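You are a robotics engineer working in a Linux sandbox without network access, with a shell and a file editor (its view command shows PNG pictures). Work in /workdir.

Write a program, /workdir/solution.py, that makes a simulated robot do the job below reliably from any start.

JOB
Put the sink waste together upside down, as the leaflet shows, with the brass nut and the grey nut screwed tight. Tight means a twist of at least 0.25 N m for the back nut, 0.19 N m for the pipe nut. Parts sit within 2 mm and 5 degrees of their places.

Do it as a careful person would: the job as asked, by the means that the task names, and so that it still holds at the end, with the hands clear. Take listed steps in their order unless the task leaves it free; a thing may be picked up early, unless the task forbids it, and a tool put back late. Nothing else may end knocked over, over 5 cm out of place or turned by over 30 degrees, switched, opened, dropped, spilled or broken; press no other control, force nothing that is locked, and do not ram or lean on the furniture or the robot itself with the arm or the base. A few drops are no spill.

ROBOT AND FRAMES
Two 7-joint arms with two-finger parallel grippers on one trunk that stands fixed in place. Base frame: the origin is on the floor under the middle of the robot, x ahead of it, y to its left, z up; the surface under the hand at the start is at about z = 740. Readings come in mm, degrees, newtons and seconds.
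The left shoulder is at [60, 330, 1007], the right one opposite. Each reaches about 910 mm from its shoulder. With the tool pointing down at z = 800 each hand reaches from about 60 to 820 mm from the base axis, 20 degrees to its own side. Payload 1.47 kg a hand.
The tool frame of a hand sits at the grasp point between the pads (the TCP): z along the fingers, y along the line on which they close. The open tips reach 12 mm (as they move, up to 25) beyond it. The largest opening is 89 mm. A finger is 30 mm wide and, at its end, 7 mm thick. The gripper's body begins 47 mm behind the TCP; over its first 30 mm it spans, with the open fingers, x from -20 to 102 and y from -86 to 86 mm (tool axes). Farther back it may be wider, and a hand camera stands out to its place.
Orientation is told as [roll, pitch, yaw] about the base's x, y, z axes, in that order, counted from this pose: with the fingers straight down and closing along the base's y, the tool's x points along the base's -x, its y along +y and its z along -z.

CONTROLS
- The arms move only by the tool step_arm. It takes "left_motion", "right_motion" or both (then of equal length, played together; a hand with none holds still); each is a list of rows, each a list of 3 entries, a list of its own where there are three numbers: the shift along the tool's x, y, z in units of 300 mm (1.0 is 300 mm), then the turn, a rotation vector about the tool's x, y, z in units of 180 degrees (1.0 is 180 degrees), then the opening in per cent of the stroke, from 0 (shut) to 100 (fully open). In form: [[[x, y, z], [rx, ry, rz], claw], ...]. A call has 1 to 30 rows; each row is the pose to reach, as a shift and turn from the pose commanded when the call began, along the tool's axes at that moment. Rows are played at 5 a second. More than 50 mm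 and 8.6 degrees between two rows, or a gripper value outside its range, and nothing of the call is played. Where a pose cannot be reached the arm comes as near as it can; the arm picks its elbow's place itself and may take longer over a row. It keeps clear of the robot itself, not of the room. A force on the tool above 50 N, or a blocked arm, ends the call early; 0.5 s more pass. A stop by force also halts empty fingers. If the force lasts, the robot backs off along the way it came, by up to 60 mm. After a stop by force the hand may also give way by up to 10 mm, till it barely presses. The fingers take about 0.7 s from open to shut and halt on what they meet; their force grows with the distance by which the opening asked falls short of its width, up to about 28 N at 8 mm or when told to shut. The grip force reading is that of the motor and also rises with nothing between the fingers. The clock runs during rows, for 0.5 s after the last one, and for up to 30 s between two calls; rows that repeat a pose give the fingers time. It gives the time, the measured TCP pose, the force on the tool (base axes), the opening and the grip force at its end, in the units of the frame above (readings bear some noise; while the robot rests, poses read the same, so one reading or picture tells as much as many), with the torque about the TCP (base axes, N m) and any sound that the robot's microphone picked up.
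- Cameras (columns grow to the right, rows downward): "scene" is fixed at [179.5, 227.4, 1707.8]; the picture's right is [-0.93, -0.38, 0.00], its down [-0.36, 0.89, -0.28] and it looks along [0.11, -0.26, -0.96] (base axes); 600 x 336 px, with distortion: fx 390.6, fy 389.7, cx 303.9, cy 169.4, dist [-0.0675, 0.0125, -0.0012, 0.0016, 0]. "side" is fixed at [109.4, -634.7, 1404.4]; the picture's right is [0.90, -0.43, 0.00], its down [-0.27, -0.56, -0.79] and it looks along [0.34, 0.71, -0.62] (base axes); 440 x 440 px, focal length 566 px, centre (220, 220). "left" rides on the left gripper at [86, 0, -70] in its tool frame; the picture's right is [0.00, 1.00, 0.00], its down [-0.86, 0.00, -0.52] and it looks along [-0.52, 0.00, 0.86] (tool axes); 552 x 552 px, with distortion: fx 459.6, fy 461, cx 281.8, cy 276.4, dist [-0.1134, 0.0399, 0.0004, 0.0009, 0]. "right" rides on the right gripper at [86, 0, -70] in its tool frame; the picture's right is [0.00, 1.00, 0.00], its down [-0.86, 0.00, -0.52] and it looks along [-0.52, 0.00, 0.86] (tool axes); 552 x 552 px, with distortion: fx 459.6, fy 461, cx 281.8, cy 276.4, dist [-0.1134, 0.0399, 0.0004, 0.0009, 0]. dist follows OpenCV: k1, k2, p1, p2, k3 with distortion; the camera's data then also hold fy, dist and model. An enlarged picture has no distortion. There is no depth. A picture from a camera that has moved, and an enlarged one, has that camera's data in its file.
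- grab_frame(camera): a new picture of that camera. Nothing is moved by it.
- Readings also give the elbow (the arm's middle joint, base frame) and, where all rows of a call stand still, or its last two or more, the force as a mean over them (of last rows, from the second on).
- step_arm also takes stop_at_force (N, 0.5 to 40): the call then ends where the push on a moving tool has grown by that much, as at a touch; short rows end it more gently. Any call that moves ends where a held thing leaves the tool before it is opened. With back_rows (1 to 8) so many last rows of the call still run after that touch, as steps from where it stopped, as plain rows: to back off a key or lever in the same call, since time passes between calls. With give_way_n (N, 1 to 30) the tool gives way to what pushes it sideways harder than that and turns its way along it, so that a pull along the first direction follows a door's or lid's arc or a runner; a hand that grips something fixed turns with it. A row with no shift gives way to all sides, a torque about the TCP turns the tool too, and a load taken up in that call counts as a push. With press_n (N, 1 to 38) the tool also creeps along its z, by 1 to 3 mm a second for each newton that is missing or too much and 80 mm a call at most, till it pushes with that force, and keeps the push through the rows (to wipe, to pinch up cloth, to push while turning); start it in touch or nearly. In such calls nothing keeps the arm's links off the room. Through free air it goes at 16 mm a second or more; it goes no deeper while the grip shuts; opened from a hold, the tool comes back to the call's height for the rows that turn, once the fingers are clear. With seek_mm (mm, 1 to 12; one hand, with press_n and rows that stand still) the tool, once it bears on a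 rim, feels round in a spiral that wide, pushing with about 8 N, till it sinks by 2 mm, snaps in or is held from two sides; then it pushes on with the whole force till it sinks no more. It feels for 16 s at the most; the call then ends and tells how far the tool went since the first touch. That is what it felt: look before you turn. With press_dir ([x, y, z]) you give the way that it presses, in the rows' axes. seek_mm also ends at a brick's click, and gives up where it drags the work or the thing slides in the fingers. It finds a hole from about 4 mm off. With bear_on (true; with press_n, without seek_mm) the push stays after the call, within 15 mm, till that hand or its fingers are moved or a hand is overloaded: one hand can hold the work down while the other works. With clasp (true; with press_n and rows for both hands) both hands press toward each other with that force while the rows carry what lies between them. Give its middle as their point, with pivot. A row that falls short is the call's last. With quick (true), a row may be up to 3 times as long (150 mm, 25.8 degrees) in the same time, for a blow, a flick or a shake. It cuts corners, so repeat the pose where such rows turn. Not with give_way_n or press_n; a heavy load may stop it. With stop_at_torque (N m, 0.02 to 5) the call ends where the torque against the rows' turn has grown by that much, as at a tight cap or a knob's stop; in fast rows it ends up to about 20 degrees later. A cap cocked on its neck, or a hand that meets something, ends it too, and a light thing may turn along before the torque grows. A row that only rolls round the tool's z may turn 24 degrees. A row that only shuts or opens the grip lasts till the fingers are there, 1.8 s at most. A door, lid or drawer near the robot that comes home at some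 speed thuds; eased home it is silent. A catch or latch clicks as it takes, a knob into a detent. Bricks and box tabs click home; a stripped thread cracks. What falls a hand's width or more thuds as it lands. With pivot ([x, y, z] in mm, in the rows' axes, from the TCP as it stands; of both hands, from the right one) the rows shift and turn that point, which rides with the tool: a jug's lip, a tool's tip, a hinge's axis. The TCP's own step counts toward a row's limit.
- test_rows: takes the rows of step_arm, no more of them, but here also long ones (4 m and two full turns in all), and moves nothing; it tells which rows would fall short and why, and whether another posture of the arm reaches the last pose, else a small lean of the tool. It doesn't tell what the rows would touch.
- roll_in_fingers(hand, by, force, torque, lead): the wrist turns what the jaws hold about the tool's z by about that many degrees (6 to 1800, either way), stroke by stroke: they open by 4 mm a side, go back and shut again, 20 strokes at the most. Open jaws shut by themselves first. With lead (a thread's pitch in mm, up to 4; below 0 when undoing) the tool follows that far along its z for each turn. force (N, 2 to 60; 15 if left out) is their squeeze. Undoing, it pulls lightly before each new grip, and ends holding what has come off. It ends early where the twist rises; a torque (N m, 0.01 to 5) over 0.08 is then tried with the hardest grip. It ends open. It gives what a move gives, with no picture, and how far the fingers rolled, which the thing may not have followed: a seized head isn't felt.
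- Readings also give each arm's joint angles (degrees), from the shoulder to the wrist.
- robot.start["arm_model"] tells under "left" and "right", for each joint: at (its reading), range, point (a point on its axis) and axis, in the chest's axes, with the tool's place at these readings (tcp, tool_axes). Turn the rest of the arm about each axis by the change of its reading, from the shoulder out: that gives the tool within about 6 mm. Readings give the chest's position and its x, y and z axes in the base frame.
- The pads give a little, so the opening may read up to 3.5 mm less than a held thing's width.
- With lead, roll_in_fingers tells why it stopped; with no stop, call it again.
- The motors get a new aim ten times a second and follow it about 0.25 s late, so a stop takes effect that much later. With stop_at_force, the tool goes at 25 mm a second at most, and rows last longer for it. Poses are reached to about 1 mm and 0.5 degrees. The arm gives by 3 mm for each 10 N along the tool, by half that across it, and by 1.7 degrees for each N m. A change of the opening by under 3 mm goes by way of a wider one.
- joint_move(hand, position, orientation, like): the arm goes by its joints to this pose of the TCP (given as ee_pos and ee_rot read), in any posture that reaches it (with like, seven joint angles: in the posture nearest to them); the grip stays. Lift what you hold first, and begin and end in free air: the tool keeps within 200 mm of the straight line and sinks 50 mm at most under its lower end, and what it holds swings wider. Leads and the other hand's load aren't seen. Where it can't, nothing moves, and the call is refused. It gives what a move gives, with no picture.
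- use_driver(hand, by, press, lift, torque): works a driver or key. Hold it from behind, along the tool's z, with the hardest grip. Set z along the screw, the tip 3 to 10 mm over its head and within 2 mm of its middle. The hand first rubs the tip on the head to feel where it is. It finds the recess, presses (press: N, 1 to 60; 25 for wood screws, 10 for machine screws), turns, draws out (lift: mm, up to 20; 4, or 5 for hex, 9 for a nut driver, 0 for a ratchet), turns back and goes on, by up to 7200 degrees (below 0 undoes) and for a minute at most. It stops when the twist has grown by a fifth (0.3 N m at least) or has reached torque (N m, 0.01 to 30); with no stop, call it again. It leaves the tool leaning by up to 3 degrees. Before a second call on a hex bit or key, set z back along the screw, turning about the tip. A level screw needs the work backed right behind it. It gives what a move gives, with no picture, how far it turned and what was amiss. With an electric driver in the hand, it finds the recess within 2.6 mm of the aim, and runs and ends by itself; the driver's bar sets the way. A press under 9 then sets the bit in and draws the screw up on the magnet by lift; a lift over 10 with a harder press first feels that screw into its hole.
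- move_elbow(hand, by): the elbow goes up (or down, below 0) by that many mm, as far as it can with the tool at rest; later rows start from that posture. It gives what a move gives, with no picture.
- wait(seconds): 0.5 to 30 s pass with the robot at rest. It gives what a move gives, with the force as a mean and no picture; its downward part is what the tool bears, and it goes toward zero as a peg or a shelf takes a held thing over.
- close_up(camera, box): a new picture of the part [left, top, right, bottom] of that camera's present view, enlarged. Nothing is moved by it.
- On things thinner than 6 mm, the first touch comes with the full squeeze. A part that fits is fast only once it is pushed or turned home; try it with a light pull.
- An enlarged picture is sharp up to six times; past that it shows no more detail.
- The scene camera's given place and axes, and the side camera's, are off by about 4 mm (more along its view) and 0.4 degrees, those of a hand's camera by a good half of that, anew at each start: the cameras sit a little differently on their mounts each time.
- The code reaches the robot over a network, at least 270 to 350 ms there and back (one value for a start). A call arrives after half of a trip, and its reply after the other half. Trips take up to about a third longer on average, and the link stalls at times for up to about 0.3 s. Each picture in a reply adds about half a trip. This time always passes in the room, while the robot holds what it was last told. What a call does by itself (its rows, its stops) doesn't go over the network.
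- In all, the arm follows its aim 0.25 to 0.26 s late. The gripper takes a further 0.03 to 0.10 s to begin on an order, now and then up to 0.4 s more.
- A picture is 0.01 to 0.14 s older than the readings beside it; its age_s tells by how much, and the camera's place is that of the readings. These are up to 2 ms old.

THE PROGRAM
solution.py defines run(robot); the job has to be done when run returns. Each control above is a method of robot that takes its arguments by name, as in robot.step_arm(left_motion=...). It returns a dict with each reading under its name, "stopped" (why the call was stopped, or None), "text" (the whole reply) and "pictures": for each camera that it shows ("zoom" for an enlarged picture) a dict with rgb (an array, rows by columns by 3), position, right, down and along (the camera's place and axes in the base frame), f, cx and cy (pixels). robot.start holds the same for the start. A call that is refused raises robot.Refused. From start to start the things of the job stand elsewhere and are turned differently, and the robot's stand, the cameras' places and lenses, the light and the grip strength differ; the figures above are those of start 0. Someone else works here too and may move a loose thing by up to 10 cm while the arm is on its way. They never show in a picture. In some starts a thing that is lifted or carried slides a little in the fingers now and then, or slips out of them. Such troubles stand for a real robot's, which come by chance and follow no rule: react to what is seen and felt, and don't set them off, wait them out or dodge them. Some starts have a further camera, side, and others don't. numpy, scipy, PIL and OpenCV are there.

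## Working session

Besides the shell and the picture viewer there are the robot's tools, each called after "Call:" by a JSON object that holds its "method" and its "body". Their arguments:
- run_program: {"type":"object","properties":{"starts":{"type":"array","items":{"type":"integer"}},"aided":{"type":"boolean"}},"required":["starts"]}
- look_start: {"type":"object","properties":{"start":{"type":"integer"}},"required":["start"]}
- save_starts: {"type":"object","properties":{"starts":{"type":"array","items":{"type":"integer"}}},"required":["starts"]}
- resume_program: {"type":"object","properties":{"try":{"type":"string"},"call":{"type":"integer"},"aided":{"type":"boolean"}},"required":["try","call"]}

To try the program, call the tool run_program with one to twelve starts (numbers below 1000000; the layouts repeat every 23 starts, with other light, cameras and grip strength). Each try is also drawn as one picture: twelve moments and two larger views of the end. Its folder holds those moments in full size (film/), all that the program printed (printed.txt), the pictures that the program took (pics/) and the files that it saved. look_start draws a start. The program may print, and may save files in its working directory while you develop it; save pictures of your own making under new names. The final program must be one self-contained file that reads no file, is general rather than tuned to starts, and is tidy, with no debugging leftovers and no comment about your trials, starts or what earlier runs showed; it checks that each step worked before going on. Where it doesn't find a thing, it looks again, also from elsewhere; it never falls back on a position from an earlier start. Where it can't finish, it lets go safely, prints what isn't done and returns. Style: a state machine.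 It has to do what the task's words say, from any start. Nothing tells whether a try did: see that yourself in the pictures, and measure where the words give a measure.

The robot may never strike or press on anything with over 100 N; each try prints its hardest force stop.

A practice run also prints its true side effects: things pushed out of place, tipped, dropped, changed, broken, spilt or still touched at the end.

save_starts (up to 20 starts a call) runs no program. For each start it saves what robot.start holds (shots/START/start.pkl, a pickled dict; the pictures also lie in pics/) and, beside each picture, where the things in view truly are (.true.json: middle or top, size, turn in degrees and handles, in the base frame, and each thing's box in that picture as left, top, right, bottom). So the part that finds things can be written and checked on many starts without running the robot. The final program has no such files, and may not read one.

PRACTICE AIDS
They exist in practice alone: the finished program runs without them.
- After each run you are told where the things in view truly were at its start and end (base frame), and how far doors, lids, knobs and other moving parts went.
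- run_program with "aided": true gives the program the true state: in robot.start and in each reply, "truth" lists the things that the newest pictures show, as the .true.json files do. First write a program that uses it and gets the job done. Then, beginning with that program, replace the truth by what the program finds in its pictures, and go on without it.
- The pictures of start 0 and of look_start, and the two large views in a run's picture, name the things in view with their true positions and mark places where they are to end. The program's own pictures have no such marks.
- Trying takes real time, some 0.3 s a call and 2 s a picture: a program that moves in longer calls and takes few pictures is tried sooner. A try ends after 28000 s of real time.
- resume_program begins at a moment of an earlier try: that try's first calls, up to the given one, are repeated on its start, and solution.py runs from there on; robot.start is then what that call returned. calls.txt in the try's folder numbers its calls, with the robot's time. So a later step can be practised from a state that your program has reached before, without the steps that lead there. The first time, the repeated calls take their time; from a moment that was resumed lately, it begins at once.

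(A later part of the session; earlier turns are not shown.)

View /workdir/runs/025_start2/film.png

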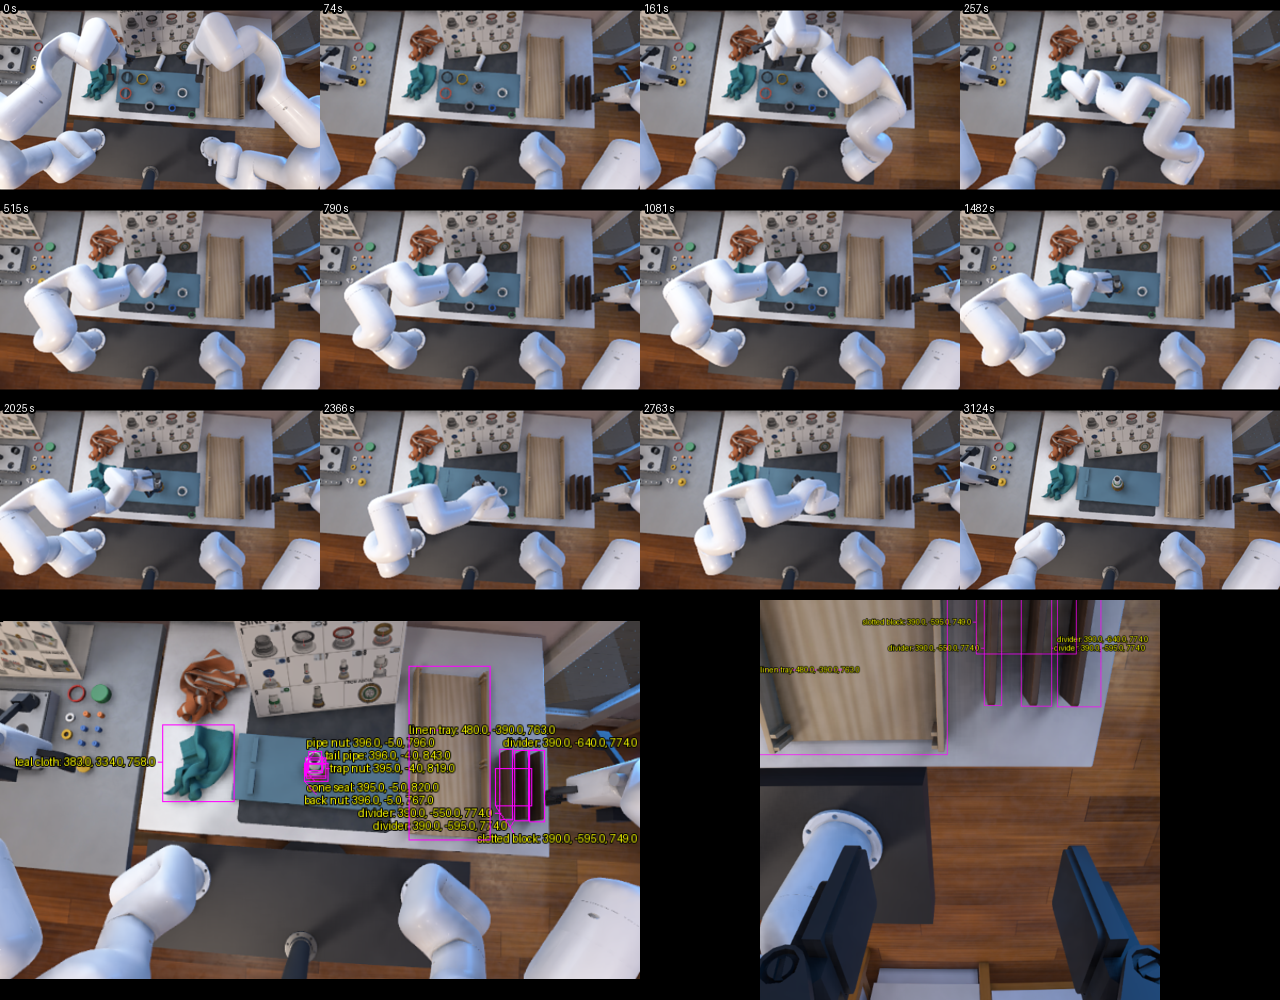

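```bash
cd /workdir; f=runs/025_start2/printed.txt; n=$(grep -n "STATE screw back nut t352" $f | cut -d: -f1); sed -n "$((n-8)),$((n+42))p" $f | cut -c7-190; echo ...; n=$(grep -n "STATE tighten back nut t593" $f | cut -d: -f1); sed -n "$((n-18)),$((n+42))p" $f | cut -c5-190
```

```text
r step_4 t335.3 [300.2, -519.7, 1079.9] [0.0, 0.1, -179.8] F [-0.04, -0.06, -0.11] T [0.02, 0.0, -0.04] g 88.8 0.0 q [-37, -33, 0, 128, 0, 84, -38]  
l step_4 t337.2 [300.2, 520.2, 1080.3] [0.1, 0.1, 180.0] F [0.02, 0.08, -0.07] T [0.01, -0.03, 0.03] g 78.1 0.1 q [-37, -33, -1, 128, 0, 84, -37]  
l joint0 t341.6 [380.4, -9.6, 1080.0] [0.0, 0.0, -100.2] F [0.2, -0.2, 0.8] T [0.01, -0.01, 0.02] g 78.1 0.1 q [40, -2, 6, 101, 0, 81, 126]  
l step_11 t344.6 [379.6, -9.1, 863.8] [0.0, -0.1, -100.2] F [0.32, -0.13, -0.21] T [0.0, 0.0, -0.02] g 78.1 0.0 q [39, 7, 7, 126, -1, 46, 127]  
l step_3 t346.8 [380.5, -8.4, 840.9] [0.0, -0.1, -100.2] F [-0.18, 0.08, -0.22] T [-0.01, -0.02, 0.0] g 78.1 0.1 q [45, 9, 0, 127, 0, 42, 126]  
E v44 back nut 0.74 [381.2  -8.8 776.5] tilt 0.9 err [ 0.2  0.2 -0.5] tilt 0
l step_3 t349.1 [381.5, -9.3, 840.2] [0.0, -0.1, -99.7] F [-0.46, -0.02, 0.04] T [0.02, 0.0, 0.0] g 78.1 0.0 q [45, 10, 0, 127, 0, 42, 126]  
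l step_12 t352.4 [381.8, -9.7, 792.2] [0.0, -0.1, -99.7] F [-0.03, 0.16, -0.11] T [-0.02, -0.02, 0.0] g 78.1 0.0 q [45, 16, 0, 128, 0, 35, 127]  
screw back nut t352.4 cpu64
l step_4 t354.3 [381.8, -9.7, 792.8] [0.1, 0.0, -99.7] F [-0.16, -0.98, 1.59] T [-0.03, 0.04, 0.02] g 62.1 26.4 q [45, 15, 0, 128, 0, 35, 127]  
l step_5 t356.2 [381.8, -9.7, 792.8] [0.1, 0.0, -99.7] F [-0.69, 1.13, 8.85] T [0.0, 0.08, 0.01] g 62.1 26.7 q [45, 15, 0, 128, 0, 35, 127]  
l step_4 t357.9 [381.8, -9.7, 792.8] [0.1, 0.0, -99.7] F [-0.72, 0.11, 10.63] T [0.05, 0.13, 0.03] g 62.1 27.4 q [45, 15, 0, 128, 0, 35, 127]  
l step_4 t359.6 [381.8, -9.7, 792.8] [0.1, 0.0, -99.7] F [-1.53, 0.96, 12.03] T [0.04, 0.13, 0.01] g 62.1 27.1 q [45, 15, 0, 128, 0, 35, 127]  
l step_4 t361.3 [381.8, -9.7, 792.7] [0.1, -0.1, -99.7] F [-2.37, 1.8, 13.92] T [0.06, 0.16, 0.0] g 62.1 27.1 q [45, 15, 0, 128, 0, 35, 127]  
l step_28 t367.8 [382.2, -8.9, 791.6] [0.0, 0.0, 60.1] F [-4.27, 2.84, 16.51] T [0.07, 0.16, 0.04] g 62.1 26.8 q [12, 19, 33, 128, -17, 36, -60]  
l step_5 t369.6 [382.2, -8.6, 791.6] [0.0, 0.1, 60.0] F [-0.31, -2.03, 4.85] T [0.02, 0.07, 0.0] g 62.1 26.6 q [12, 19, 33, 128, -17, 36, -60]  
l step_4 t371.3 [382.2, -8.6, 791.6] [0.0, 0.1, 60.0] F [-0.81, -0.32, 3.26] T [-0.02, 0.03, -0.01] g 62.1 26.4 q [12, 19, 33, 128, -17, 36, -60]  
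l step_4 t373.0 [382.2, -8.5, 791.6] [0.0, 0.1, 60.1] F [0.16, -0.8, 0.74] T [0.02, -0.01, 0.03] g 62.1 26.4 q [12, 19, 33, 128, -17, 36, -60]  
l step_4 t374.9 [382.5, -8.3, 792.6] [0.0, 0.1, 60.1] F [-0.05, -0.32, 0.05] T [0.01, -0.01, 0.0] g 78.2 0.1 q [12, 19, 33, 128, -17, 36, -60]  
l step_15 t378.7 [381.2, -8.9, 793.3] [0.0, 0.0, 164.1] F [-0.3, -1.4, 0.7] T [-0.02, 0.0, -0.02] g 78.2 0.2 q [29, 16, 16, 128, -8, 35, 36]  
l step_15 t382.6 [380.2, -8.5, 793.7] [0.0, 0.0, -100.2] F [0.17, 0.43, 0.34] T [0.01, 0.0, 0.0] g 78.2 0.0 q [43, 15, 2, 129, -1, 35, 127]  
l step_3 t384.1 [381.4, -8.6, 792.6] [0.0, 0.0, -100.2] F [-0.06, 0.26, -0.15] T [0.0, -0.02, -0.03] g 78.2 0.2 q [43, 15, 2, 129, -1, 35, 127]  
l step_4 t386.2 [381.7, -8.5, 792.9] [0.1, 0.0, -100.2] F [0.08, 0.23, -0.06] T [-0.01, 0.01, -0.01] g 61.6 26.6 q [43, 15, 2, 129, -1, 35, 127]  
l step_5 t388.1 [382.0, -9.1, 792.6] [0.1, 0.0, -100.1] F [-0.6, 1.78, 7.82] T [0.05, 0.11, 0.01] g 61.6 26.9 q [43, 15, 2, 129, -1, 35, 127]  
l step_4 t389.8 [381.9, -9.4, 791.9] [0.2, 0.0, -100.2] F [-2.17, 3.53, 10.92] T [0.06, 0.09, -0.04] g 61.6 26.8 q [43, 16, 2, 129, -1, 35, 127]  
l step_4 t391.4 [381.9, -9.5, 791.7] [0.2, -0.1, -100.2] F [-2.02, 2.78, 11.32] T [0.05, 0.1, -0.01] g 61.6 27.1 q [43, 16, 2, 129, -1, 34, 127]  
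l step_4 t393.1 [382.0, -9.5, 791.7] [0.2, -0.2, -100.2] F [-2.18, 1.96, 13.03] T [0.06, 0.18, -0.03] g 61.6 27.1 q [43, 16, 2, 129, -1, 34, 127]  
l step_28 t399.6 [385.4, -11.4, 790.4] [-0.1, 0.1, 60.2] F [2.18, 2.47, 13.29] T [0.18, 0.28, 0.02] g 61.6 26.6 q [11, 20, 35, 127, -19, 36, -59]  
l step_5 t401.5 [384.9, -11.4, 790.4] [-0.1, 0.1, 60.1] F [2.95, -0.05, 5.19] T [0.06, 0.14, -0.02] g 61.6 26.8 q [11, 20, 35, 127, -19, 36, -59]  
l step_4 t403.1 [383.4, -10.8, 790.4] [-0.1, 0.2, 60.0] F [1.42, -0.81, 2.45] T [0.02, 0.04, -0.01] g 61.6 27.0 q [10, 20, 35, 127, -19, 36, -59]  
l step_4 t404.9 [383.4, -10.8, 790.4] [-0.1, 0.2, 60.0] F [1.19, -0.96, 2.76] T [0.06, 0.06, -0.03] g 61.6 27.0 q [10, 20, 35, 127, -19, 36, -59]  
l step_4 t406.6 [383.3, -10.7, 790.4] [0.0, 0.2, 60.0] F [0.53, -0.71, 0.69] T [-0.03, 0.04, 0.03] g 61.6 26.3 q [10, 20, 35, 127, -19, 36, -59]  
l step_4 t408.5 [383.3, -10.7, 790.4] [0.0, 0.1, 60.0] F [-0.07, 0.12, 0.0] T [0.0, -0.01, 0.0] g 77.9 0.0 q [10, 20, 35, 127, -19, 36, -59]  
l step_15 t412.4 [381.7, -8.0, 790.7] [-0.2, 0.0, 163.7] F [-0.7, -0.3, -0.7] T [0.02, -0.01, 0.02] g 77.9 0.0 q [28, 17, 18, 128, -9, 35, 36]  
l step_15 t416.2 [381.4, -8.8, 791.3] [0.1, -0.1, -100.1] F [-0.04, 0.04, 0.0] T [0.03, 0.02, -0.01] g 77.9 0.2 q [42, 16, 3, 129, -1, 34, 127]  
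l step_4 t418.2 [381.4, -8.8, 791.7] [0.2, -0.1, -100.1] F [0.81, 0.03, 0.38] T [0.01, -0.01, -0.01] g 61.2 27.2 q [42, 15, 3, 129, -1, 34, 127]  
l step_5 t420.1 [382.5, -9.8, 791.1] [0.2, -0.3, -100.2] F [-1.87, 1.86, 8.33] T [0.0, 0.12, -0.05] g 60.9 25.9 q [42, 16, 3, 129, -1, 34, 127]  
l step_4 t421.8 [382.5, -9.9, 791.0] [0.2, -0.3, -100.1] F [-2.27, 3.15, 11.43] T [0.04, 0.09, -0.04] g 60.9 26.7 q [42, 16, 3, 129, -1, 34, 127]  
l step_4 t423.5 [382.5, -9.9, 791.0] [0.2, -0.3, -100.1] F [-2.89, 3.44, 13.87] T [0.05, 0.15, -0.06] g 60.9 26.6 q [42, 16, 3, 129, -1, 34, 127]  
l step_4 t425.2 [382.6, -9.9, 791.0] [0.2, -0.3, -100.1] F [-2.36, 2.13, 13.4] T [0.07, 0.2, -0.04] g 60.9 26.2 q [42, 16, 3, 129, -1, 34, 127]  
l step_28 t431.7 [381.4, -13.0, 789.2] [0.0, 0.1, 60.0] F [-4.44, -0.27, 12.36] T [0.14, 0.16, 0.02] g 60.9 26.3 q [8, 21, 38, 127, -21, 37, -57]  
l step_5 t433.6 [381.5, -11.3, 789.3] [0.0, 0.1, 60.1] F [-0.4, -1.38, 3.69] T [0.02, 0.09, -0.01] g 60.9 26.1 q [8, 21, 38, 127, -21, 37, -57]  
l step_4 t435.3 [381.0, -10.7, 789.1] [0.0, 0.1, 60.1] F [1.36, -1.22, 2.43] T [0.01, 0.03, 0.01] g 60.9 26.0 q [8, 21, 38, 128, -21, 37, -57]  
l step_4 t436.9 [380.8, -10.5, 789.2] [0.0, 0.1, 60.1] F [0.22, -0.49, 0.89] T [-0.01, -0.02, 0.02] g 60.9 26.6 q [8, 21, 38, 128, -21, 37, -57]  
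l step_4 t439.0 [380.8, -11.6, 789.3] [0.0, 0.1, 60.1] F [0.11, 0.27, -0.06] T [0.0, 0.0, -0.05] g 77.8 0.0 q [8, 21, 38, 128, -21, 37, -57]  
l step_15 t442.9 [381.9, -9.1, 790.5] [0.2, 0.0, 163.7] F [-0.8, -0.1, 0.4] T [0.01, -0.01, -0.05] g 77.8 0.1 q [25, 17, 20, 128, -10, 35, 37]  
l step_15 t446.8 [382.0, -8.9, 790.1] [0.1, 0.0, -100.0] F [-0.28, 0.25, 0.17] T [-0.01, 0.01, 0.0] g 77.8 0.1 q [41, 16, 5, 129, -2, 34, 128]  
l step_4 t448.9 [382.0, -9.0, 790.2] [0.1, 0.0, -100.0] F [0.26, 0.1, 0.16] T [-0.01, -0.03, 0.01] g 61.2 26.7 q [41, 16, 5, 129, -2, 34, 128]  
l step_5 t450.7 [382.4, -10.2, 789.6] [0.2, 0.0, -99.9] F [-1.72, 2.4, 7.17] T [0.05, 0.03, 0.0] g 60.6 26.3 q [41, 16, 5, 128, -2, 34, 128]  
l step_4 t452.4 [382.5, -10.2, 789.6] [0.2, -0.1, -100.1] F [-3.0, 0.91, 9.41] T [0.11, 0.1, 0.03] g 60.6 26.2 q [41, 16, 5, 128, -2, 34, 128]  
l step_4 t454.1 [382.5, -10.2, 789.6] [0.2, -0.2, -100.0] F [-2.55, 1.73, 12.63] T [0.1, 0.16, 0.02] g 60.6 25.8 q [41, 16, 5, 128, -2, 34, 128]  
...
  l step_4 t551.5 [381.8, -9.9, 785.4] [0.2, -0.2, -100.1] F [-1.83, 1.58, 13.43] T [0.14, 0.16, -0.05] g 60.9 25.9 q [37, 17, 8, 129, -4, 33, 129]  
  l step_28 t558.0 [385.0, -11.7, 784.1] [-0.1, 0.1, 60.0] F [1.61, 0.88, 14.5] T [0.19, 0.2, 0.0] g 60.9 25.7 q [0, 25, 46, 126, -29, 38, -52]  
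  l step_5 t559.9 [383.2, -11.0, 784.1] [-0.1, 0.2, 59.9] F [1.57, -0.67, 6.21] T [0.1, 0.07, -0.03] g 60.9 26.4 q [0, 25, 46, 127, -29, 38, -52]  
  l step_4 t561.6 [381.9, -10.0, 784.1] [0.0, 0.1, 59.9] F [1.0, 0.13, 3.22] T [-0.13, -0.25, -0.06] g 60.9 26.4 q [0, 25, 46, 127, -29, 38, -52]  
  l step_4 t564.0 [383.3, -10.6, 785.0] [0.0, 0.2, 60.0] F [0.14, 0.34, -0.13] T [0.01, -0.01, -0.01] g 60.9 26.1 q [0, 25, 46, 127, -29, 38, -52]  
  l step_4 t566.7 [382.5, -11.0, 784.7] [0.0, 0.2, 60.0] F [-0.06, 0.04, -0.06] T [0.02, -0.03, -0.03] g 77.6 0.0 q [0, 25, 46, 127, -29, 38, -52]  
  l step_15 t570.5 [382.0, -9.1, 784.9] [0.1, 0.0, 163.9] F [0.2, 0.5, 0.7] T [0.0, -0.02, -0.03] g 77.1 0.1 q [19, 19, 27, 128, -14, 35, 41]  
  l step_15 t574.4 [381.4, -9.5, 785.4] [0.3, 0.0, -100.1] F [0.16, 0.09, -0.01] T [-0.02, 0.01, 0.01] g 77.5 0.1 q [35, 17, 10, 129, -5, 34, 130]  
  l step_4 t576.3 [381.5, -9.6, 785.7] [0.2, -0.1, -100.1] F [0.02, 0.27, 1.48] T [-0.01, -0.11, 0.06] g 61.2 26.5 q [35, 17, 10, 129, -5, 33, 130]  
  l step_5 t578.2 [381.5, -9.9, 785.1] [0.1, -0.1, -100.0] F [-2.6, 2.43, 8.69] T [0.04, 0.03, 0.01] g 60.8 26.4 q [35, 17, 10, 129, -5, 33, 130]  
  l step_4 t579.8 [381.6, -9.9, 785.1] [0.1, -0.2, -100.1] F [-2.88, 1.99, 10.71] T [0.0, 0.03, -0.04] g 60.8 25.9 q [35, 17, 10, 129, -5, 33, 130]  
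  l step_4 t581.5 [381.6, -9.9, 785.1] [0.2, -0.2, -100.1] F [-1.91, 2.64, 12.13] T [0.06, 0.11, -0.04] g 60.8 26.6 q [35, 17, 10, 129, -5, 33, 130]  
  l step_4 t583.2 [381.6, -9.9, 785.0] [0.2, -0.3, -100.1] F [-2.07, 1.33, 13.22] T [0.06, 0.15, 0.03] g 60.8 26.2 q [35, 17, 10, 129, -5, 33, 130]  
  l step_28 t585.6 [382.7, -9.1, 783.9] [0.0, 0.2, -148.8] F [1.8, 0.7, 0.7] T [0.12, 0.12, 0.01] g 60.8 26.3 q [25, 18, 20, 128, -11, 34, 86] stopped in row 8 (left hand): the torque gr
  l step_4 t587.3 [382.4, -9.8, 783.8] [0.1, 0.2, -148.8] F [-0.35, 1.05, 0.27] T [0.09, 0.1, -0.04] g 60.8 26.2 q [25, 18, 20, 128, -11, 34, 86]  
  l step_4 t589.2 [382.4, -9.9, 784.8] [0.1, 0.2, -148.8] F [0.04, -0.04, -0.33] T [-0.02, 0.01, -0.03] g 77.7 0.1 q [25, 18, 20, 128, -11, 34, 86]  
  l step_10 t592.1 [381.8, -10.0, 785.6] [0.4, -0.2, -100.1] F [-0.1, 0.18, -0.33] T [-0.01, 0.03, 0.02] g 77.7 0.0 q [33, 17, 12, 129, -6, 33, 131]  
  l step_3 t593.6 [381.8, -9.1, 785.4] [0.4, -0.2, -100.1] F [-0.22, 0.21, -0.15] T [0.04, 0.0, -0.02] g 77.7 0.0 q [33, 17, 12, 129, -6, 33, 131]  
E tighten back nut t593.6 cpu65
TWIST -0.008 [ 0.  -0.1 -0. ]
  l step_4 t603.7 [381.3, -9.1, 785.4] [0.4, -0.2, -100.1] F [0.27, -0.01, 0.27] T [0.02, 0.06, 0.02] g 61.2 27.4 q [33, 17, 12, 129, -6, 33, 131]  
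  l step_7 t606.0 [382.2, -10.4, 783.7] [0.2, -0.4, -100.4] F [-3.48, 3.24, 17.43] T [0.12, 0.36, -0.13] g 60.8 26.5 q [33, 17, 12, 129, -6, 33, 130]  
  l step_5 t607.9 [382.3, -10.5, 783.6] [0.1, -0.4, -100.3] F [-4.69, 6.29, 25.54] T [0.2, 0.54, -0.1] g 60.8 26.1 q [33, 17, 12, 128, -6, 33, 130]  
  l step_4 t609.6 [382.3, -10.6, 783.5] [0.1, -0.5, -100.3] F [-6.27, 6.85, 31.64] T [0.24, 0.57, -0.05] g 60.8 26.6 q [33, 17, 12, 128, -6, 33, 130]  
  l step_4 t611.3 [382.4, -10.6, 783.5] [0.2, -0.6, -100.2] F [-4.11, 3.85, 31.42] T [0.26, 0.72, -0.03] g 60.8 25.7 q [33, 17, 12, 129, -6, 33, 130]  
  l step_5 t613.2 [382.4, -10.9, 783.5] [0.1, -0.6, -102.3] F [-5.42, 3.73, 31.64] T [0.21, 0.52, 0.21] g 60.8 25.8 q [33, 17, 13, 128, -6, 33, 128]  
TWIST 0.072 [-4.2  3.4 31.1]
  l step_5 t623.3 [383.0, -12.0, 783.7] [0.2, -0.8, -105.4] F [-3.84, 0.65, 30.02] T [0.33, 0.58, 0.22] g 60.8 25.9 q [32, 17, 13, 128, -6, 33, 125]  
TWIST 0.045 [-3.4  0.9 29.9]
  l step_5 t633.4 [383.3, -12.7, 783.9] [0.2, -0.7, -108.4] F [-4.07, -0.46, 29.1] T [0.29, 0.49, 0.33] g 60.8 26.0 q [32, 18, 14, 128, -7, 33, 123]  
TWIST 0.071 [-3.1 -0.  29.4]
  l step_5 t643.4 [383.3, -13.6, 783.5] [0.2, -0.5, -111.6] F [-2.55, -2.12, 27.11] T [0.31, 0.77, 0.16] g 60.8 25.8 q [31, 18, 14, 128, -7, 33, 120]  
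TWIST 0.020 [-2.  -1.8 27.1]
  l step_5 t653.4 [383.5, -13.8, 783.5] [0.2, -0.6, -114.3] F [-3.6, -2.02, 28.74] T [0.31, 0.51, 0.25] g 60.8 26.1 q [31, 18, 15, 128, -7, 33, 117]  
TWIST 0.090 [-3.1 -1.7 28.6]
  l step_5 t663.6 [383.5, -14.3, 783.6] [0.2, -0.5, -117.6] F [-2.6, -2.29, 28.52] T [0.29, 0.84, 0.3] g 60.8 26.0 q [30, 18, 15, 128, -8, 34, 114]  
TWIST 0.092 [-2.2 -2.1 28.2]
  l step_5 t673.7 [383.5, -14.7, 783.6] [0.2, -0.4, -120.8] F [-3.15, -2.72, 28.55] T [0.36, 0.75, 0.39] g 60.8 25.9 q [30, 18, 16, 128, -8, 34, 111]  
TWIST 0.078 [-2.6 -2.4 28.8]
  l step_5 t683.8 [383.3, -14.6, 783.6] [0.2, -0.5, -123.4] F [-3.22, -4.17, 27.88] T [0.34, 0.63, 0.35] g 60.8 26.2 q [29, 18, 16, 128, -8, 34, 109]  
TWIST 0.141 [-2.3 -4.  28. ]
  l step_5 t693.9 [383.0, -14.7, 783.6] [0.3, -0.4, -126.5] F [-4.08, -3.94, 28.55] T [0.42, 0.75, 0.36] g 60.8 26.1 q [29, 18, 17, 128, -9, 34, 106]  
TWIST 0.143 [-3.7 -3.6 28.4]
  l step_5 t704.0 [382.9, -14.6, 783.7] [0.3, -0.5, -129.6] F [-4.45, -4.8, 26.52] T [0.48, 0.56, 0.32] g 60.8 26.5 q [28, 18, 17, 128, -9, 34, 103]  
TWIST 0.080 [-3.5 -4.  26.8]
  l step_5 t714.0 [382.9, -14.3, 783.7] [0.2, -0.4, -132.5] F [-4.83, -4.8, 26.52] T [0.49, 0.53, 0.32] g 60.8 25.8 q [28, 18, 18, 128, -9, 34, 101]  
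TWIST 0.152 [-4.7 -4.  27.4]
  l step_5 t724.1 [383.0, -14.2, 783.7] [0.2, -0.4, -135.6] F [-4.72, -2.88, 29.16] T [0.66, 0.63, 0.42] g 60.8 26.6 q [27, 18, 18, 128, -9, 34, 98]  
TWIST 0.170 [-4.5 -2.4 29. ]
  l step_6 t734.4 [382.6, -11.1, 783.7] [0.4, -0.3, -135.9] F [1.61, -4.55, 11.92] T [0.26, 0.3, 0.09] g 60.8 25.8 q [27, 18, 18, 128, -9, 33, 97]  
  l step_5 t736.3 [382.1, -9.4, 783.7] [0.3, -0.3, -135.9] F [1.46, -2.47, 6.14] T [0.18, 0.17, 0.03] g 60.8 25.7 q [27, 17, 18, 129, -9, 33, 97]  
  l step_4 t738.0 [381.8, -9.2, 783.7] [0.3, -0.3, -135.9] F [1.67, -1.57, 4.81] T [0.13, 0.15, -0.01] g 60.8 26.0 q [27, 17, 18, 129, -9, 33, 97]  
  l step_4 t739.6 [380.7, -7.6, 783.8] [0.1, -0.3, -136.0] F [0.8, -1.68, 2.17] T [0.11, 0.1, 0.02] g 60.8 25.9 q [27, 17, 18, 129, -9, 34, 97]  
  l step_4 t741.5 [380.6, -7.5, 782.8] [0.4, 0.1, -136.0] F [0.33, -0.13, 0.43] T [0.0, -0.02, 0.02] g 77.7 0.0 q [27, 17, 18, 129, -10, 33, 98]  
  l step_8 t744.0 [380.9, -8.7, 785.4] [0.2, -0.2, -100.0] F [0.33, -0.17, -0.09] T [-0.05, 0.0, -0.02] g 77.7 0.1 q [33, 17, 12, 129, -6, 33, 131]  
ack: the back nut took a twist of only 0.18 N m
E recover back nut t744.0 cpu66
E reach_nut back nut t744.0 cpu66
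  l step_2 t746.0 [380.2, -9.7, 830.4] [0.3, -0.2, -100.0] F [0.5, 0.6, 0.3] T [-0.02, 0.0, -0.02] g 77.7 0.1 q [33, 11, 13, 128, -4, 40, 129]  
  l step_7 t748.3 [381.2, -8.1, 830.1] [0.2, -0.1, -129.8] F [-0.17, 0.07, -0.01] T [0.0, 0.02, -0.02] g 77.7 0.1 q [30, 11, 16, 128, -4, 40, 100]  
SEE v45 back nut 0.82 [381.3  -7.  768.3] tilt 0.4 err [1.3 1.  1.3] tilt 0
```

```bash
cd /workdir; f=runs/025_start0/printed.txt; n=$(grep -n "STATE insert rubber" $f | cut -d: -f1); sed -n "$((n-8)),$((n+32))p" $f | cut -c5-230;  f=runs/025_start2/printed.txt; for k in "insert collar seal t1131" "insert collar seal t1185" "insert collar seal t1194" "insert collar seal t1251" "insert tail pipe t1308" "insert tail pipe t1327"; do n=$(grep -n "STATE $k" $f | cut -d: -f1); sed -n "$((n-3)),$((n+3))p" $f | cut -c5-230; echo; done; head -c 1500 runs/025_start2/calls.txt
```

```text
  r step_3 t224.5 [430.4, 174.4, 797.4] [0.2, 0.5, -90.2] F [-0.09, 0.16, -0.02] T [0.04, 0.01, 0.02] g 83.9 0.1 q [53, 40, 0, 87, 0, 51, -35]  
  r step_7 t226.8 [431.4, 174.1, 775.8] [0.2, 0.5, -90.2] F [0.22, 0.29, -0.18] T [-0.03, 0.04, 0.0] g 83.9 0.1 q [52, 42, 0, 87, 0, 48, -35]  
  r step_4 t228.6 [431.1, 174.4, 776.0] [0.2, 0.5, -90.3] F [0.03, 0.04, -0.04] T [0.02, -0.01, 0.01] g 67.9 28.0 q [52, 42, 1, 87, 0, 49, -35]  
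E align rubber washer t228.6 cpu65
  r step_3 t230.5 [430.7, 173.7, 831.9] [0.1, 0.4, -90.3] F [-0.7, 0.1, -0.9] T [-0.03, 0.0, 0.01] g 67.9 28.0 q [52, 37, 1, 86, 0, 55, -35]  
  r step_10 t233.3 [374.1, 3.1, 833.0] [-0.1, 0.6, -60.5] F [-0.16, -0.16, 0.01] T [-0.01, 0.01, 0.02] g 67.9 27.8 q [40, 9, 6, 129, 0, 40, -72]  
SEE v35 rubber washer 0.80 [374.2   3.5 816.1] tilt 0.3 err [ 0.2 -0.5  1.1] tilt 0
SEE v35 sink waste 0.73 [380.4 -10.3 771.7] tilt 0.0 err [ 0.4 -0.3  0.7] tilt 0
E insert rubber washer t233.3 cpu66
  r step_4 t235.9 [379.6, -10.5, 833.1] [0.4, 0.5, -60.5] F [-0.16, 0.08, 0.02] T [0.02, 0.01, 0.0] g 67.9 28.0 q [39, 8, 5, 131, 0, 39, -74]  
  r step_18 t240.4 [380.5, -10.9, 798.0] [0.4, 0.5, -60.5] F [0.2, -0.6, 0.0] T [-0.05, 0.0, 0.01] g 67.9 27.6 q [38, 12, 5, 132, -1, 34, -73]  
  r step_17 t244.7 [380.7, -10.7, 771.3] [0.2, 0.5, -60.5] F [-1.17, -0.76, 4.64] T [-0.1, 0.12, 0.03] g 67.9 27.8 q [38, 16, 5, 132, -2, 30, -73]  
  r step_4 t247.0 [380.7, -10.8, 771.4] [0.3, 0.5, -60.5] F [-0.14, -0.18, 0.13] T [0.01, -0.03, 0.01] g 83.7 0.2 q [38, 16, 5, 132, -2, 30, -73]  
E check rubber washer t247.0 cpu66
  r step_4 t248.7 [379.7, -11.5, 846.1] [0.6, 0.1, -60.5] F [-0.6, 0.6, 0.3] T [-0.01, -0.01, 0.01] g 83.7 0.0 q [37, 6, 7, 131, -1, 41, -73]  
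  r step_4 t250.5 [379.9, -11.3, 846.1] [0.6, 0.1, -60.4] F [0.04, 0.03, -0.16] T [0.02, 0.0, 0.0] g 88.7 0.0 q [38, 6, 7, 131, -1, 41, -73]  
  r step_4 t252.2 [373.8, 0.2, 845.9] [0.1, 0.2, -60.0] F [-0.13, -0.25, 0.28] T [0.0, -0.01, -0.03] g 88.7 0.1 q [38, 7, 7, 129, -1, 42, -72]  
SEE v36 rubber washer 0.77 [380.7 -10.1 754.1] tilt 0.2 err [ 0.7 -0.1  1.1] tilt 0
E approach fibre washer t252.2 cpu67
  r step_3 t256.1 [373.9, -1.0, 911.1] [0.1, 0.2, -60.0] F [-0.5, -0.3, -0.1] T [0.02, 0.02, -0.01] g 88.7 0.1 q [38, 0, 8, 125, 0, 53, -73]  
  r step_4 t257.9 [373.8, -0.8, 911.5] [0.1, 0.2, -60.0] F [-0.2, -0.01, 0.4] T [0.02, 0.0, 0.01] g 84.1 0.2 q [38, 0, 8, 125, 0, 53, -73]  
  r joint0 t259.8 [335.4, 175.5, 910.8] [0.1, -0.2, -89.9] F [0.1, 0.7, 0.0] T [0.01, 0.0, 0.01] g 84.1 0.0 q [59, 23, 2, 95, -1, 61, -27]  
  r step_5 t261.7 [335.6, 174.7, 861.0] [0.1, -0.1, -89.8] F [-0.02, -0.42, -0.6] T [0.03, 0.01, 0.01] g 84.1 0.1 q [58, 26, 2, 99, -1, 54, -27]  
  r step_4 t265.5 [335.5, 175.2, 796.4] [0.1, -0.1, -89.8] F [0.08, -0.29, 0.11] T [0.02, 0.01, -0.02] g 84.1 0.0 q [58, 32, 3, 102, -2, 45, -27]  
SEE v37 fibre washer 0.80 [335.5 174.7 758.5] tilt 0.0 err [ 0.5 -0.3  0.5] tilt 0
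E grasp fibre washer t265.5 cpu69
  r step_3 t267.8 [336.1, 174.4, 796.6] [0.1, -0.1, -90.3] F [0.49, -0.35, 0.16] T [-0.03, 0.0, 0.01] g 84.1 0.0 q [58, 32, 3, 102, -2, 45, -26]  
  r step_7 t270.0 [335.2, 175.0, 776.4] [0.1, -0.1, -90.3] F [-0.22, 0.04, -0.11] T [0.01, -0.01, 0.01] g 84.1 0.1 q [58, 34, 3, 102, -2, 43, -26]  
  r step_4 t271.9 [335.5, 174.9, 776.9] [-0.1, 0.0, -90.2] F [-0.13, -0.21, 1.95] T [0.0, 0.08, 0.03] g 68.1 28.3 q [59, 34, 1, 102, -1, 43, -27]  
E align fibre washer t271.9 cpu69
  r step_3 t273.8 [335.2, 174.6, 833.4] [0.0, 0.0, -90.3] F [-0.1, -0.4, -0.1] T [-0.02, -0.01, 0.02] g 68.1 27.5 q [59, 28, 2, 101, -1, 50, -27]  
  r step_9 t276.5 [380.5, 4.3, 834.4] [-0.3, -0.1, -90.2] F [0.29, -0.6, 0.1] T [-0.02, -0.02, -0.03] g 68.1 27.6 q [46, 10, 0, 128, 0, 41, -43]  
SEE v38 fibre washer 0.82 [380.8   4.5 816.2] tilt 0.3 err [ 0.8 -0.5  0.2] tilt 0
SEE v38 sink waste 0.69 [380.5 -10.3 771.5] tilt 0.0 err [ 0.5 -0.3  0.5] tilt 0
E insert fibre washer t276.5 cpu70
  r step_3 t278.9 [380.8, -10.0, 834.1] [-0.3, -0.1, -90.2] F [-0.12, -0.09, 0.09] T [-0.02, 0.0, 0.0] g 68.1 27.6 q [45, 8, -1, 130, 0, 41, -45]  
  r step_17 t283.2 [380.4, -9.7, 801.0] [-0.3, -0.1, -90.2] F [0.2, -0.1, 0.6] T [0.01, -0.05, -0.01] g 68.1 27.4 q [45, 12, 0, 131, 0, 35, -45]  
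  r step_16 t286.7 [381.3, -8.9, 783.0] [-0.3, 0.0, -90.1] F [-0.8, -0.8, 5.5] T [0.01, -0.2, 0.0] g 49.5 28.7 q [45, 15, 0, 131, 0, 33, -45] stopped in row 13 (right hand): the held thing left the tool; the commanded pose is 
ack: the fibre washer has left the fingers
E recover fibre washer t286.7 cpu70
  r step_4 t288.8 [380.9, -9.3, 781.3] [-0.5, -0.2, -90.0] F [-0.11, -0.06, 0.76] T [-0.02, -0.01, 0.01] g 84.2 0.0 q [45, 15, 0, 131, 0, 33, -45]  
  l step_3 t1131.7 [373.2, -5.5, 844.1] [-0.1, -10.2, -164.1] F [0.19, 0.29, -0.16] T [-0.01, -0.01, -0.03] g 40.4 26.4 q [18, 12, 25, 123, 4, 50, 56]  
SEE v49 collar seal 0.86 [370.   -6.3 822. ] tilt 3.1 err [ 0.  -0.3 -0. ] tilt 3
SEE v49 sink waste 0.74 [383.6  -4.2 770.9] tilt 0.0 err [ 0.6 -0.2 -0.1] tilt 0
E insert collar seal t1131.7 cpu71
  l step_3 t1134.2 [386.7, -3.2, 844.6] [3.2, -9.7, -164.8] F [0.28, -0.11, 0.03] T [-0.03, -0.02, -0.01] g 40.4 27.1 q [17, 12, 25, 125, 6, 46, 53]  
  l step_18 t1138.1 [387.5, -3.7, 822.6] [3.2, -9.8, -164.8] F [-1.0, 0.0, -0.4] T [-0.02, -0.01, 0.01] g 40.4 26.4 q [17, 15, 24, 125, 5, 43, 53] stopped in row 15 (left hand): the force on the tool changed by as much as was 
ack: the collar seal stuck 4 mm above its place

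  r step_7 t1185.3 [382.4, -4.2, 846.3] [0.2, 0.1, -120.1] F [0.2, -0.47, 0.32] T [0.02, -0.02, 0.01] g 39.8 26.7 q [47, 7, -2, 129, 0, 42, -14]  
SEE v51 collar seal 0.78 [382.8  -3.9 821. ] tilt 0.3 err [-0.2  0.1 -0. ] tilt 0
SEE v51 sink waste 0.72 [383.7  -5.1 770.4] tilt 0.0 err [-0.3 -0.1 -0.6] tilt 0
E insert collar seal t1185.3 cpu74
  r step_3 t1187.7 [383.6, -6.4, 846.3] [0.2, 0.1, -120.1] F [-0.29, -0.4, 0.21] T [0.01, 0.03, -0.01] g 39.8 27.2 q [47, 7, -2, 129, 0, 42, -15]  
  r step_17 t1191.4 [384.3, -5.1, 825.4] [0.1, 0.1, -120.1] F [0.0, -1.0, 0.3] T [0.0, -0.01, -0.03] g 39.8 26.6 q [47, 10, -2, 130, 0, 39, -15] stopped in row 14 (right hand): the force on the tool changed by as much as was a
ack: the collar seal stuck 6 mm above its place

  r step_4 t1194.7 [375.5, -18.2, 866.6] [0.4, -0.6, -120.0] F [-0.43, -0.13, -0.3] T [0.01, -0.01, 0.0] g 39.8 26.5 q [46, 3, -1, 130, 0, 46, -14]  
SEE v52 collar seal 0.79 [376.1 -18.3 841.4] tilt 1.0 err [ 0.1 -0.3  0.4] tilt 1
SEE v52 sink waste 0.69 [384.8  -4.6 770.9] tilt 0.0 err [-0.2 -0.6 -0.1] tilt 0
E insert collar seal t1194.7 cpu75
  r step_4 t1197.4 [385.2, -5.1, 867.1] [-0.5, -1.1, -120.0] F [0.1, 0.15, -0.32] T [0.02, 0.03, 0.0] g 39.8 26.7 q [46, 6, -1, 126, 0, 48, -15]  
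  r step_27 t1203.1 [385.7, -5.3, 825.9] [-0.5, -1.1, -120.0] F [0.3, -0.6, 0.0] T [0.02, 0.03, 0.01] g 39.8 26.4 q [46, 11, -1, 128, 0, 41, -15] stopped in row 24 (right hand): the force on the tool changed by as much as was 
ack: the collar seal stuck 6 mm above its place

  r step_7 t1251.3 [372.0, 5.7, 849.3] [-0.2, 0.2, 150.0] F [-0.12, -0.39, -0.1] T [0.0, -0.01, -0.01] g 40.0 27.1 q [48, 7, -1, 129, 0, 43, 77]  
SEE v55 collar seal 0.75 [372.7   5.2 822.9] tilt 1.4 err [-0.3  0.2 -0.1] tilt 1
SEE v55 sink waste 0.72 [385.   -3.9 770.5] tilt 0.0 err [-0.   0.1 -0.5] tilt 0
E insert collar seal t1251.3 cpu79
  r step_3 t1253.7 [383.0, -3.3, 848.7] [1.2, 0.2, 150.0] F [0.29, -0.31, -0.09] T [0.01, 0.02, 0.0] g 40.0 26.7 q [47, 8, -1, 127, 0, 45, 75]  
  r step_18 t1258.1 [383.1, -3.0, 820.4] [1.2, 0.3, 150.1] F [-1.61, -1.33, 6.99] T [-0.02, 0.0, -0.01] g 40.0 26.8 q [47, 11, -1, 128, 0, 40, 75] stopped in row 18 (right hand): the force on the tool changed by as much as was
  r step_4 t1260.0 [383.1, -3.0, 820.4] [1.2, 0.3, 150.0] F [-0.3, 0.01, -0.18] T [0.0, -0.02, 0.01] g 56.2 0.0 q [47, 11, -1, 128, 0, 40, 75]  

  r step_4 t1308.2 [381.1, 8.9, 861.4] [0.7, -74.7, -66.4] F [-0.01, 0.16, -0.64] T [-0.01, -0.01, -0.02] g 31.6 26.9 q [69, 48, 0, 84, -45, 109, -32]  
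SEE v59 tail pipe 0.63 [387.8  -4.8 869. ] tilt 1.5 err [ 0.8 -0.8  0. ] tilt 1
SEE v59 collar seal 0.80 [383.6  -4.4 794.5] tilt 0.3 err [ 0.6 -0.4  0.5] tilt 0
E insert tail pipe t1308.2 cpu83
  r step_3 t1310.8 [376.6, 10.4, 860.7] [2.7, -73.2, -68.3] F [-0.04, 0.15, -0.45] T [-0.02, 0.03, -0.01] g 31.6 26.9 q [69, 47, 0, 85, -44, 108, -31]  
  r step_17 t1314.5 [376.5, 10.1, 842.5] [2.7, -73.2, -68.4] F [-0.4, -0.5, 0.2] T [-0.01, 0.02, -0.02] g 31.6 27.1 q [69, 49, 0, 85, -44, 106, -30] stopped in row 14 (right hand): the force on the tool changed by as much as w
ack: the tail pipe stuck 7 mm above its place

  r step_5 t1327.7 [374.3, 8.3, 861.7] [-0.6, -73.3, -50.7] F [-0.05, -0.35, -0.04] T [0.0, -0.02, 0.01] g 31.6 27.0 q [71, 38, 2, 101, -53, 98, -32]  
SEE v61 tail pipe 0.67 [384.2  -3.8 868.8] tilt 0.2 err [ 1.2 -0.8 -0.2] tilt 2
SEE v61 collar seal 0.70 [384.   -4.4 795.1] tilt 1.8 err [ 1.  -1.4  1.1] tilt 0
E insert tail pipe t1327.7 cpu86
  r step_3 t1330.6 [373.3, 7.4, 862.5] [-0.6, -73.3, -50.7] F [-0.04, -0.15, 0.04] T [0.0, -0.02, 0.02] g 31.6 26.8 q [71, 38, 2, 101, -53, 98, -32]  
  r step_16 t1334.7 [374.2, 6.6, 837.1] [-0.7, -73.8, -50.8] F [-0.83, -1.55, 5.52] T [-0.18, -0.09, -0.05] g 31.6 27.1 q [70, 41, 2, 100, -53, 97, -30]  
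  r step_4 t1337.2 [374.2, 6.6, 837.1] [-0.6, -73.9, -50.8] F [-0.07, -0.19, 0.25] T [-0.03, -0.03, -0.02] g 47.7 0.1 q [70, 41, 2, 100, -54, 97, -30]  

1 1.6 s step_arm
2 5.0 s joint_move
3 6.6 s step_arm
4 8.3 s step_arm
5 9.7 s step_arm
6 13.2 s joint_move
7 14.8 s step_arm
8 16.8 s step_arm
9 19.1 s joint_move
10 21.4 s step_arm
11 21.8 s grab_frame
12 23.1 s close_up
13 24.6 s close_up
14 27.0 s step_arm
15 29.4 s joint_move
16 31.1 s step_arm
17 33.9 s joint_move
18 36.8 s step_arm
19 37.1 s close_up
20 39.6 s step_arm
21 41.7 s joint_move
22 43.4 s step_arm
23 43.7 s close_up
24 46.9 s joint_move
25 48.9 s step_arm
26 49.3 s close_up
27 51.3 s step_arm
28 53.9 s joint_move
29 55.6 s step_arm
30 56.0 s close_up
31 57.9 s step_arm
32 59.8 s joint_move
33 61.7 s step_arm
34 62.0 s close_up
35 64.5 s step_arm
36 67.1 s step_arm
37 67.5 s close_up
38 70.3 s step_arm
39 74.1 s joint_move
40 75.8 s step_arm
41 78.6 s joint_move
42 81.5 s step_arm
43 81.8 s close_up
44 84.3 s step_arm
45 86.4 s joint_move
46 88.1 s step_arm
47 88.5 s close_up
48 91.2 s joint_move
49 93.3 s step_arm
50 93.7 s close_up
51 95.6 s step_arm
52 98.2 s joint_move
53 99.9 s step_arm
54 100.3 s close_up
55 102.1 s step_arm
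56 104.1 s joint_move
57 106.0 s step_arm
58 106.4 s close_up
59 108.8 s step_arm
60 111.5 s step_arm
61 111.9 s close_up
62 114.8 s step_arm
63 118.7 s joint_move
64 120.3 s step_arm
65 123.3 s joint_move
66 125.8 s step_arm
67 127.1 s wait
68 127.5 s grab_frame
69 130.0 s step_arm
70 131.4 s wait
71 131.8 s grab_frame
72 133.8 s step_arm
73 135.9 s joint_move
74 137.6 s step_arm
75 138.0 s grab_frame
76 139.4 s close_up
77 141.8 s 
```

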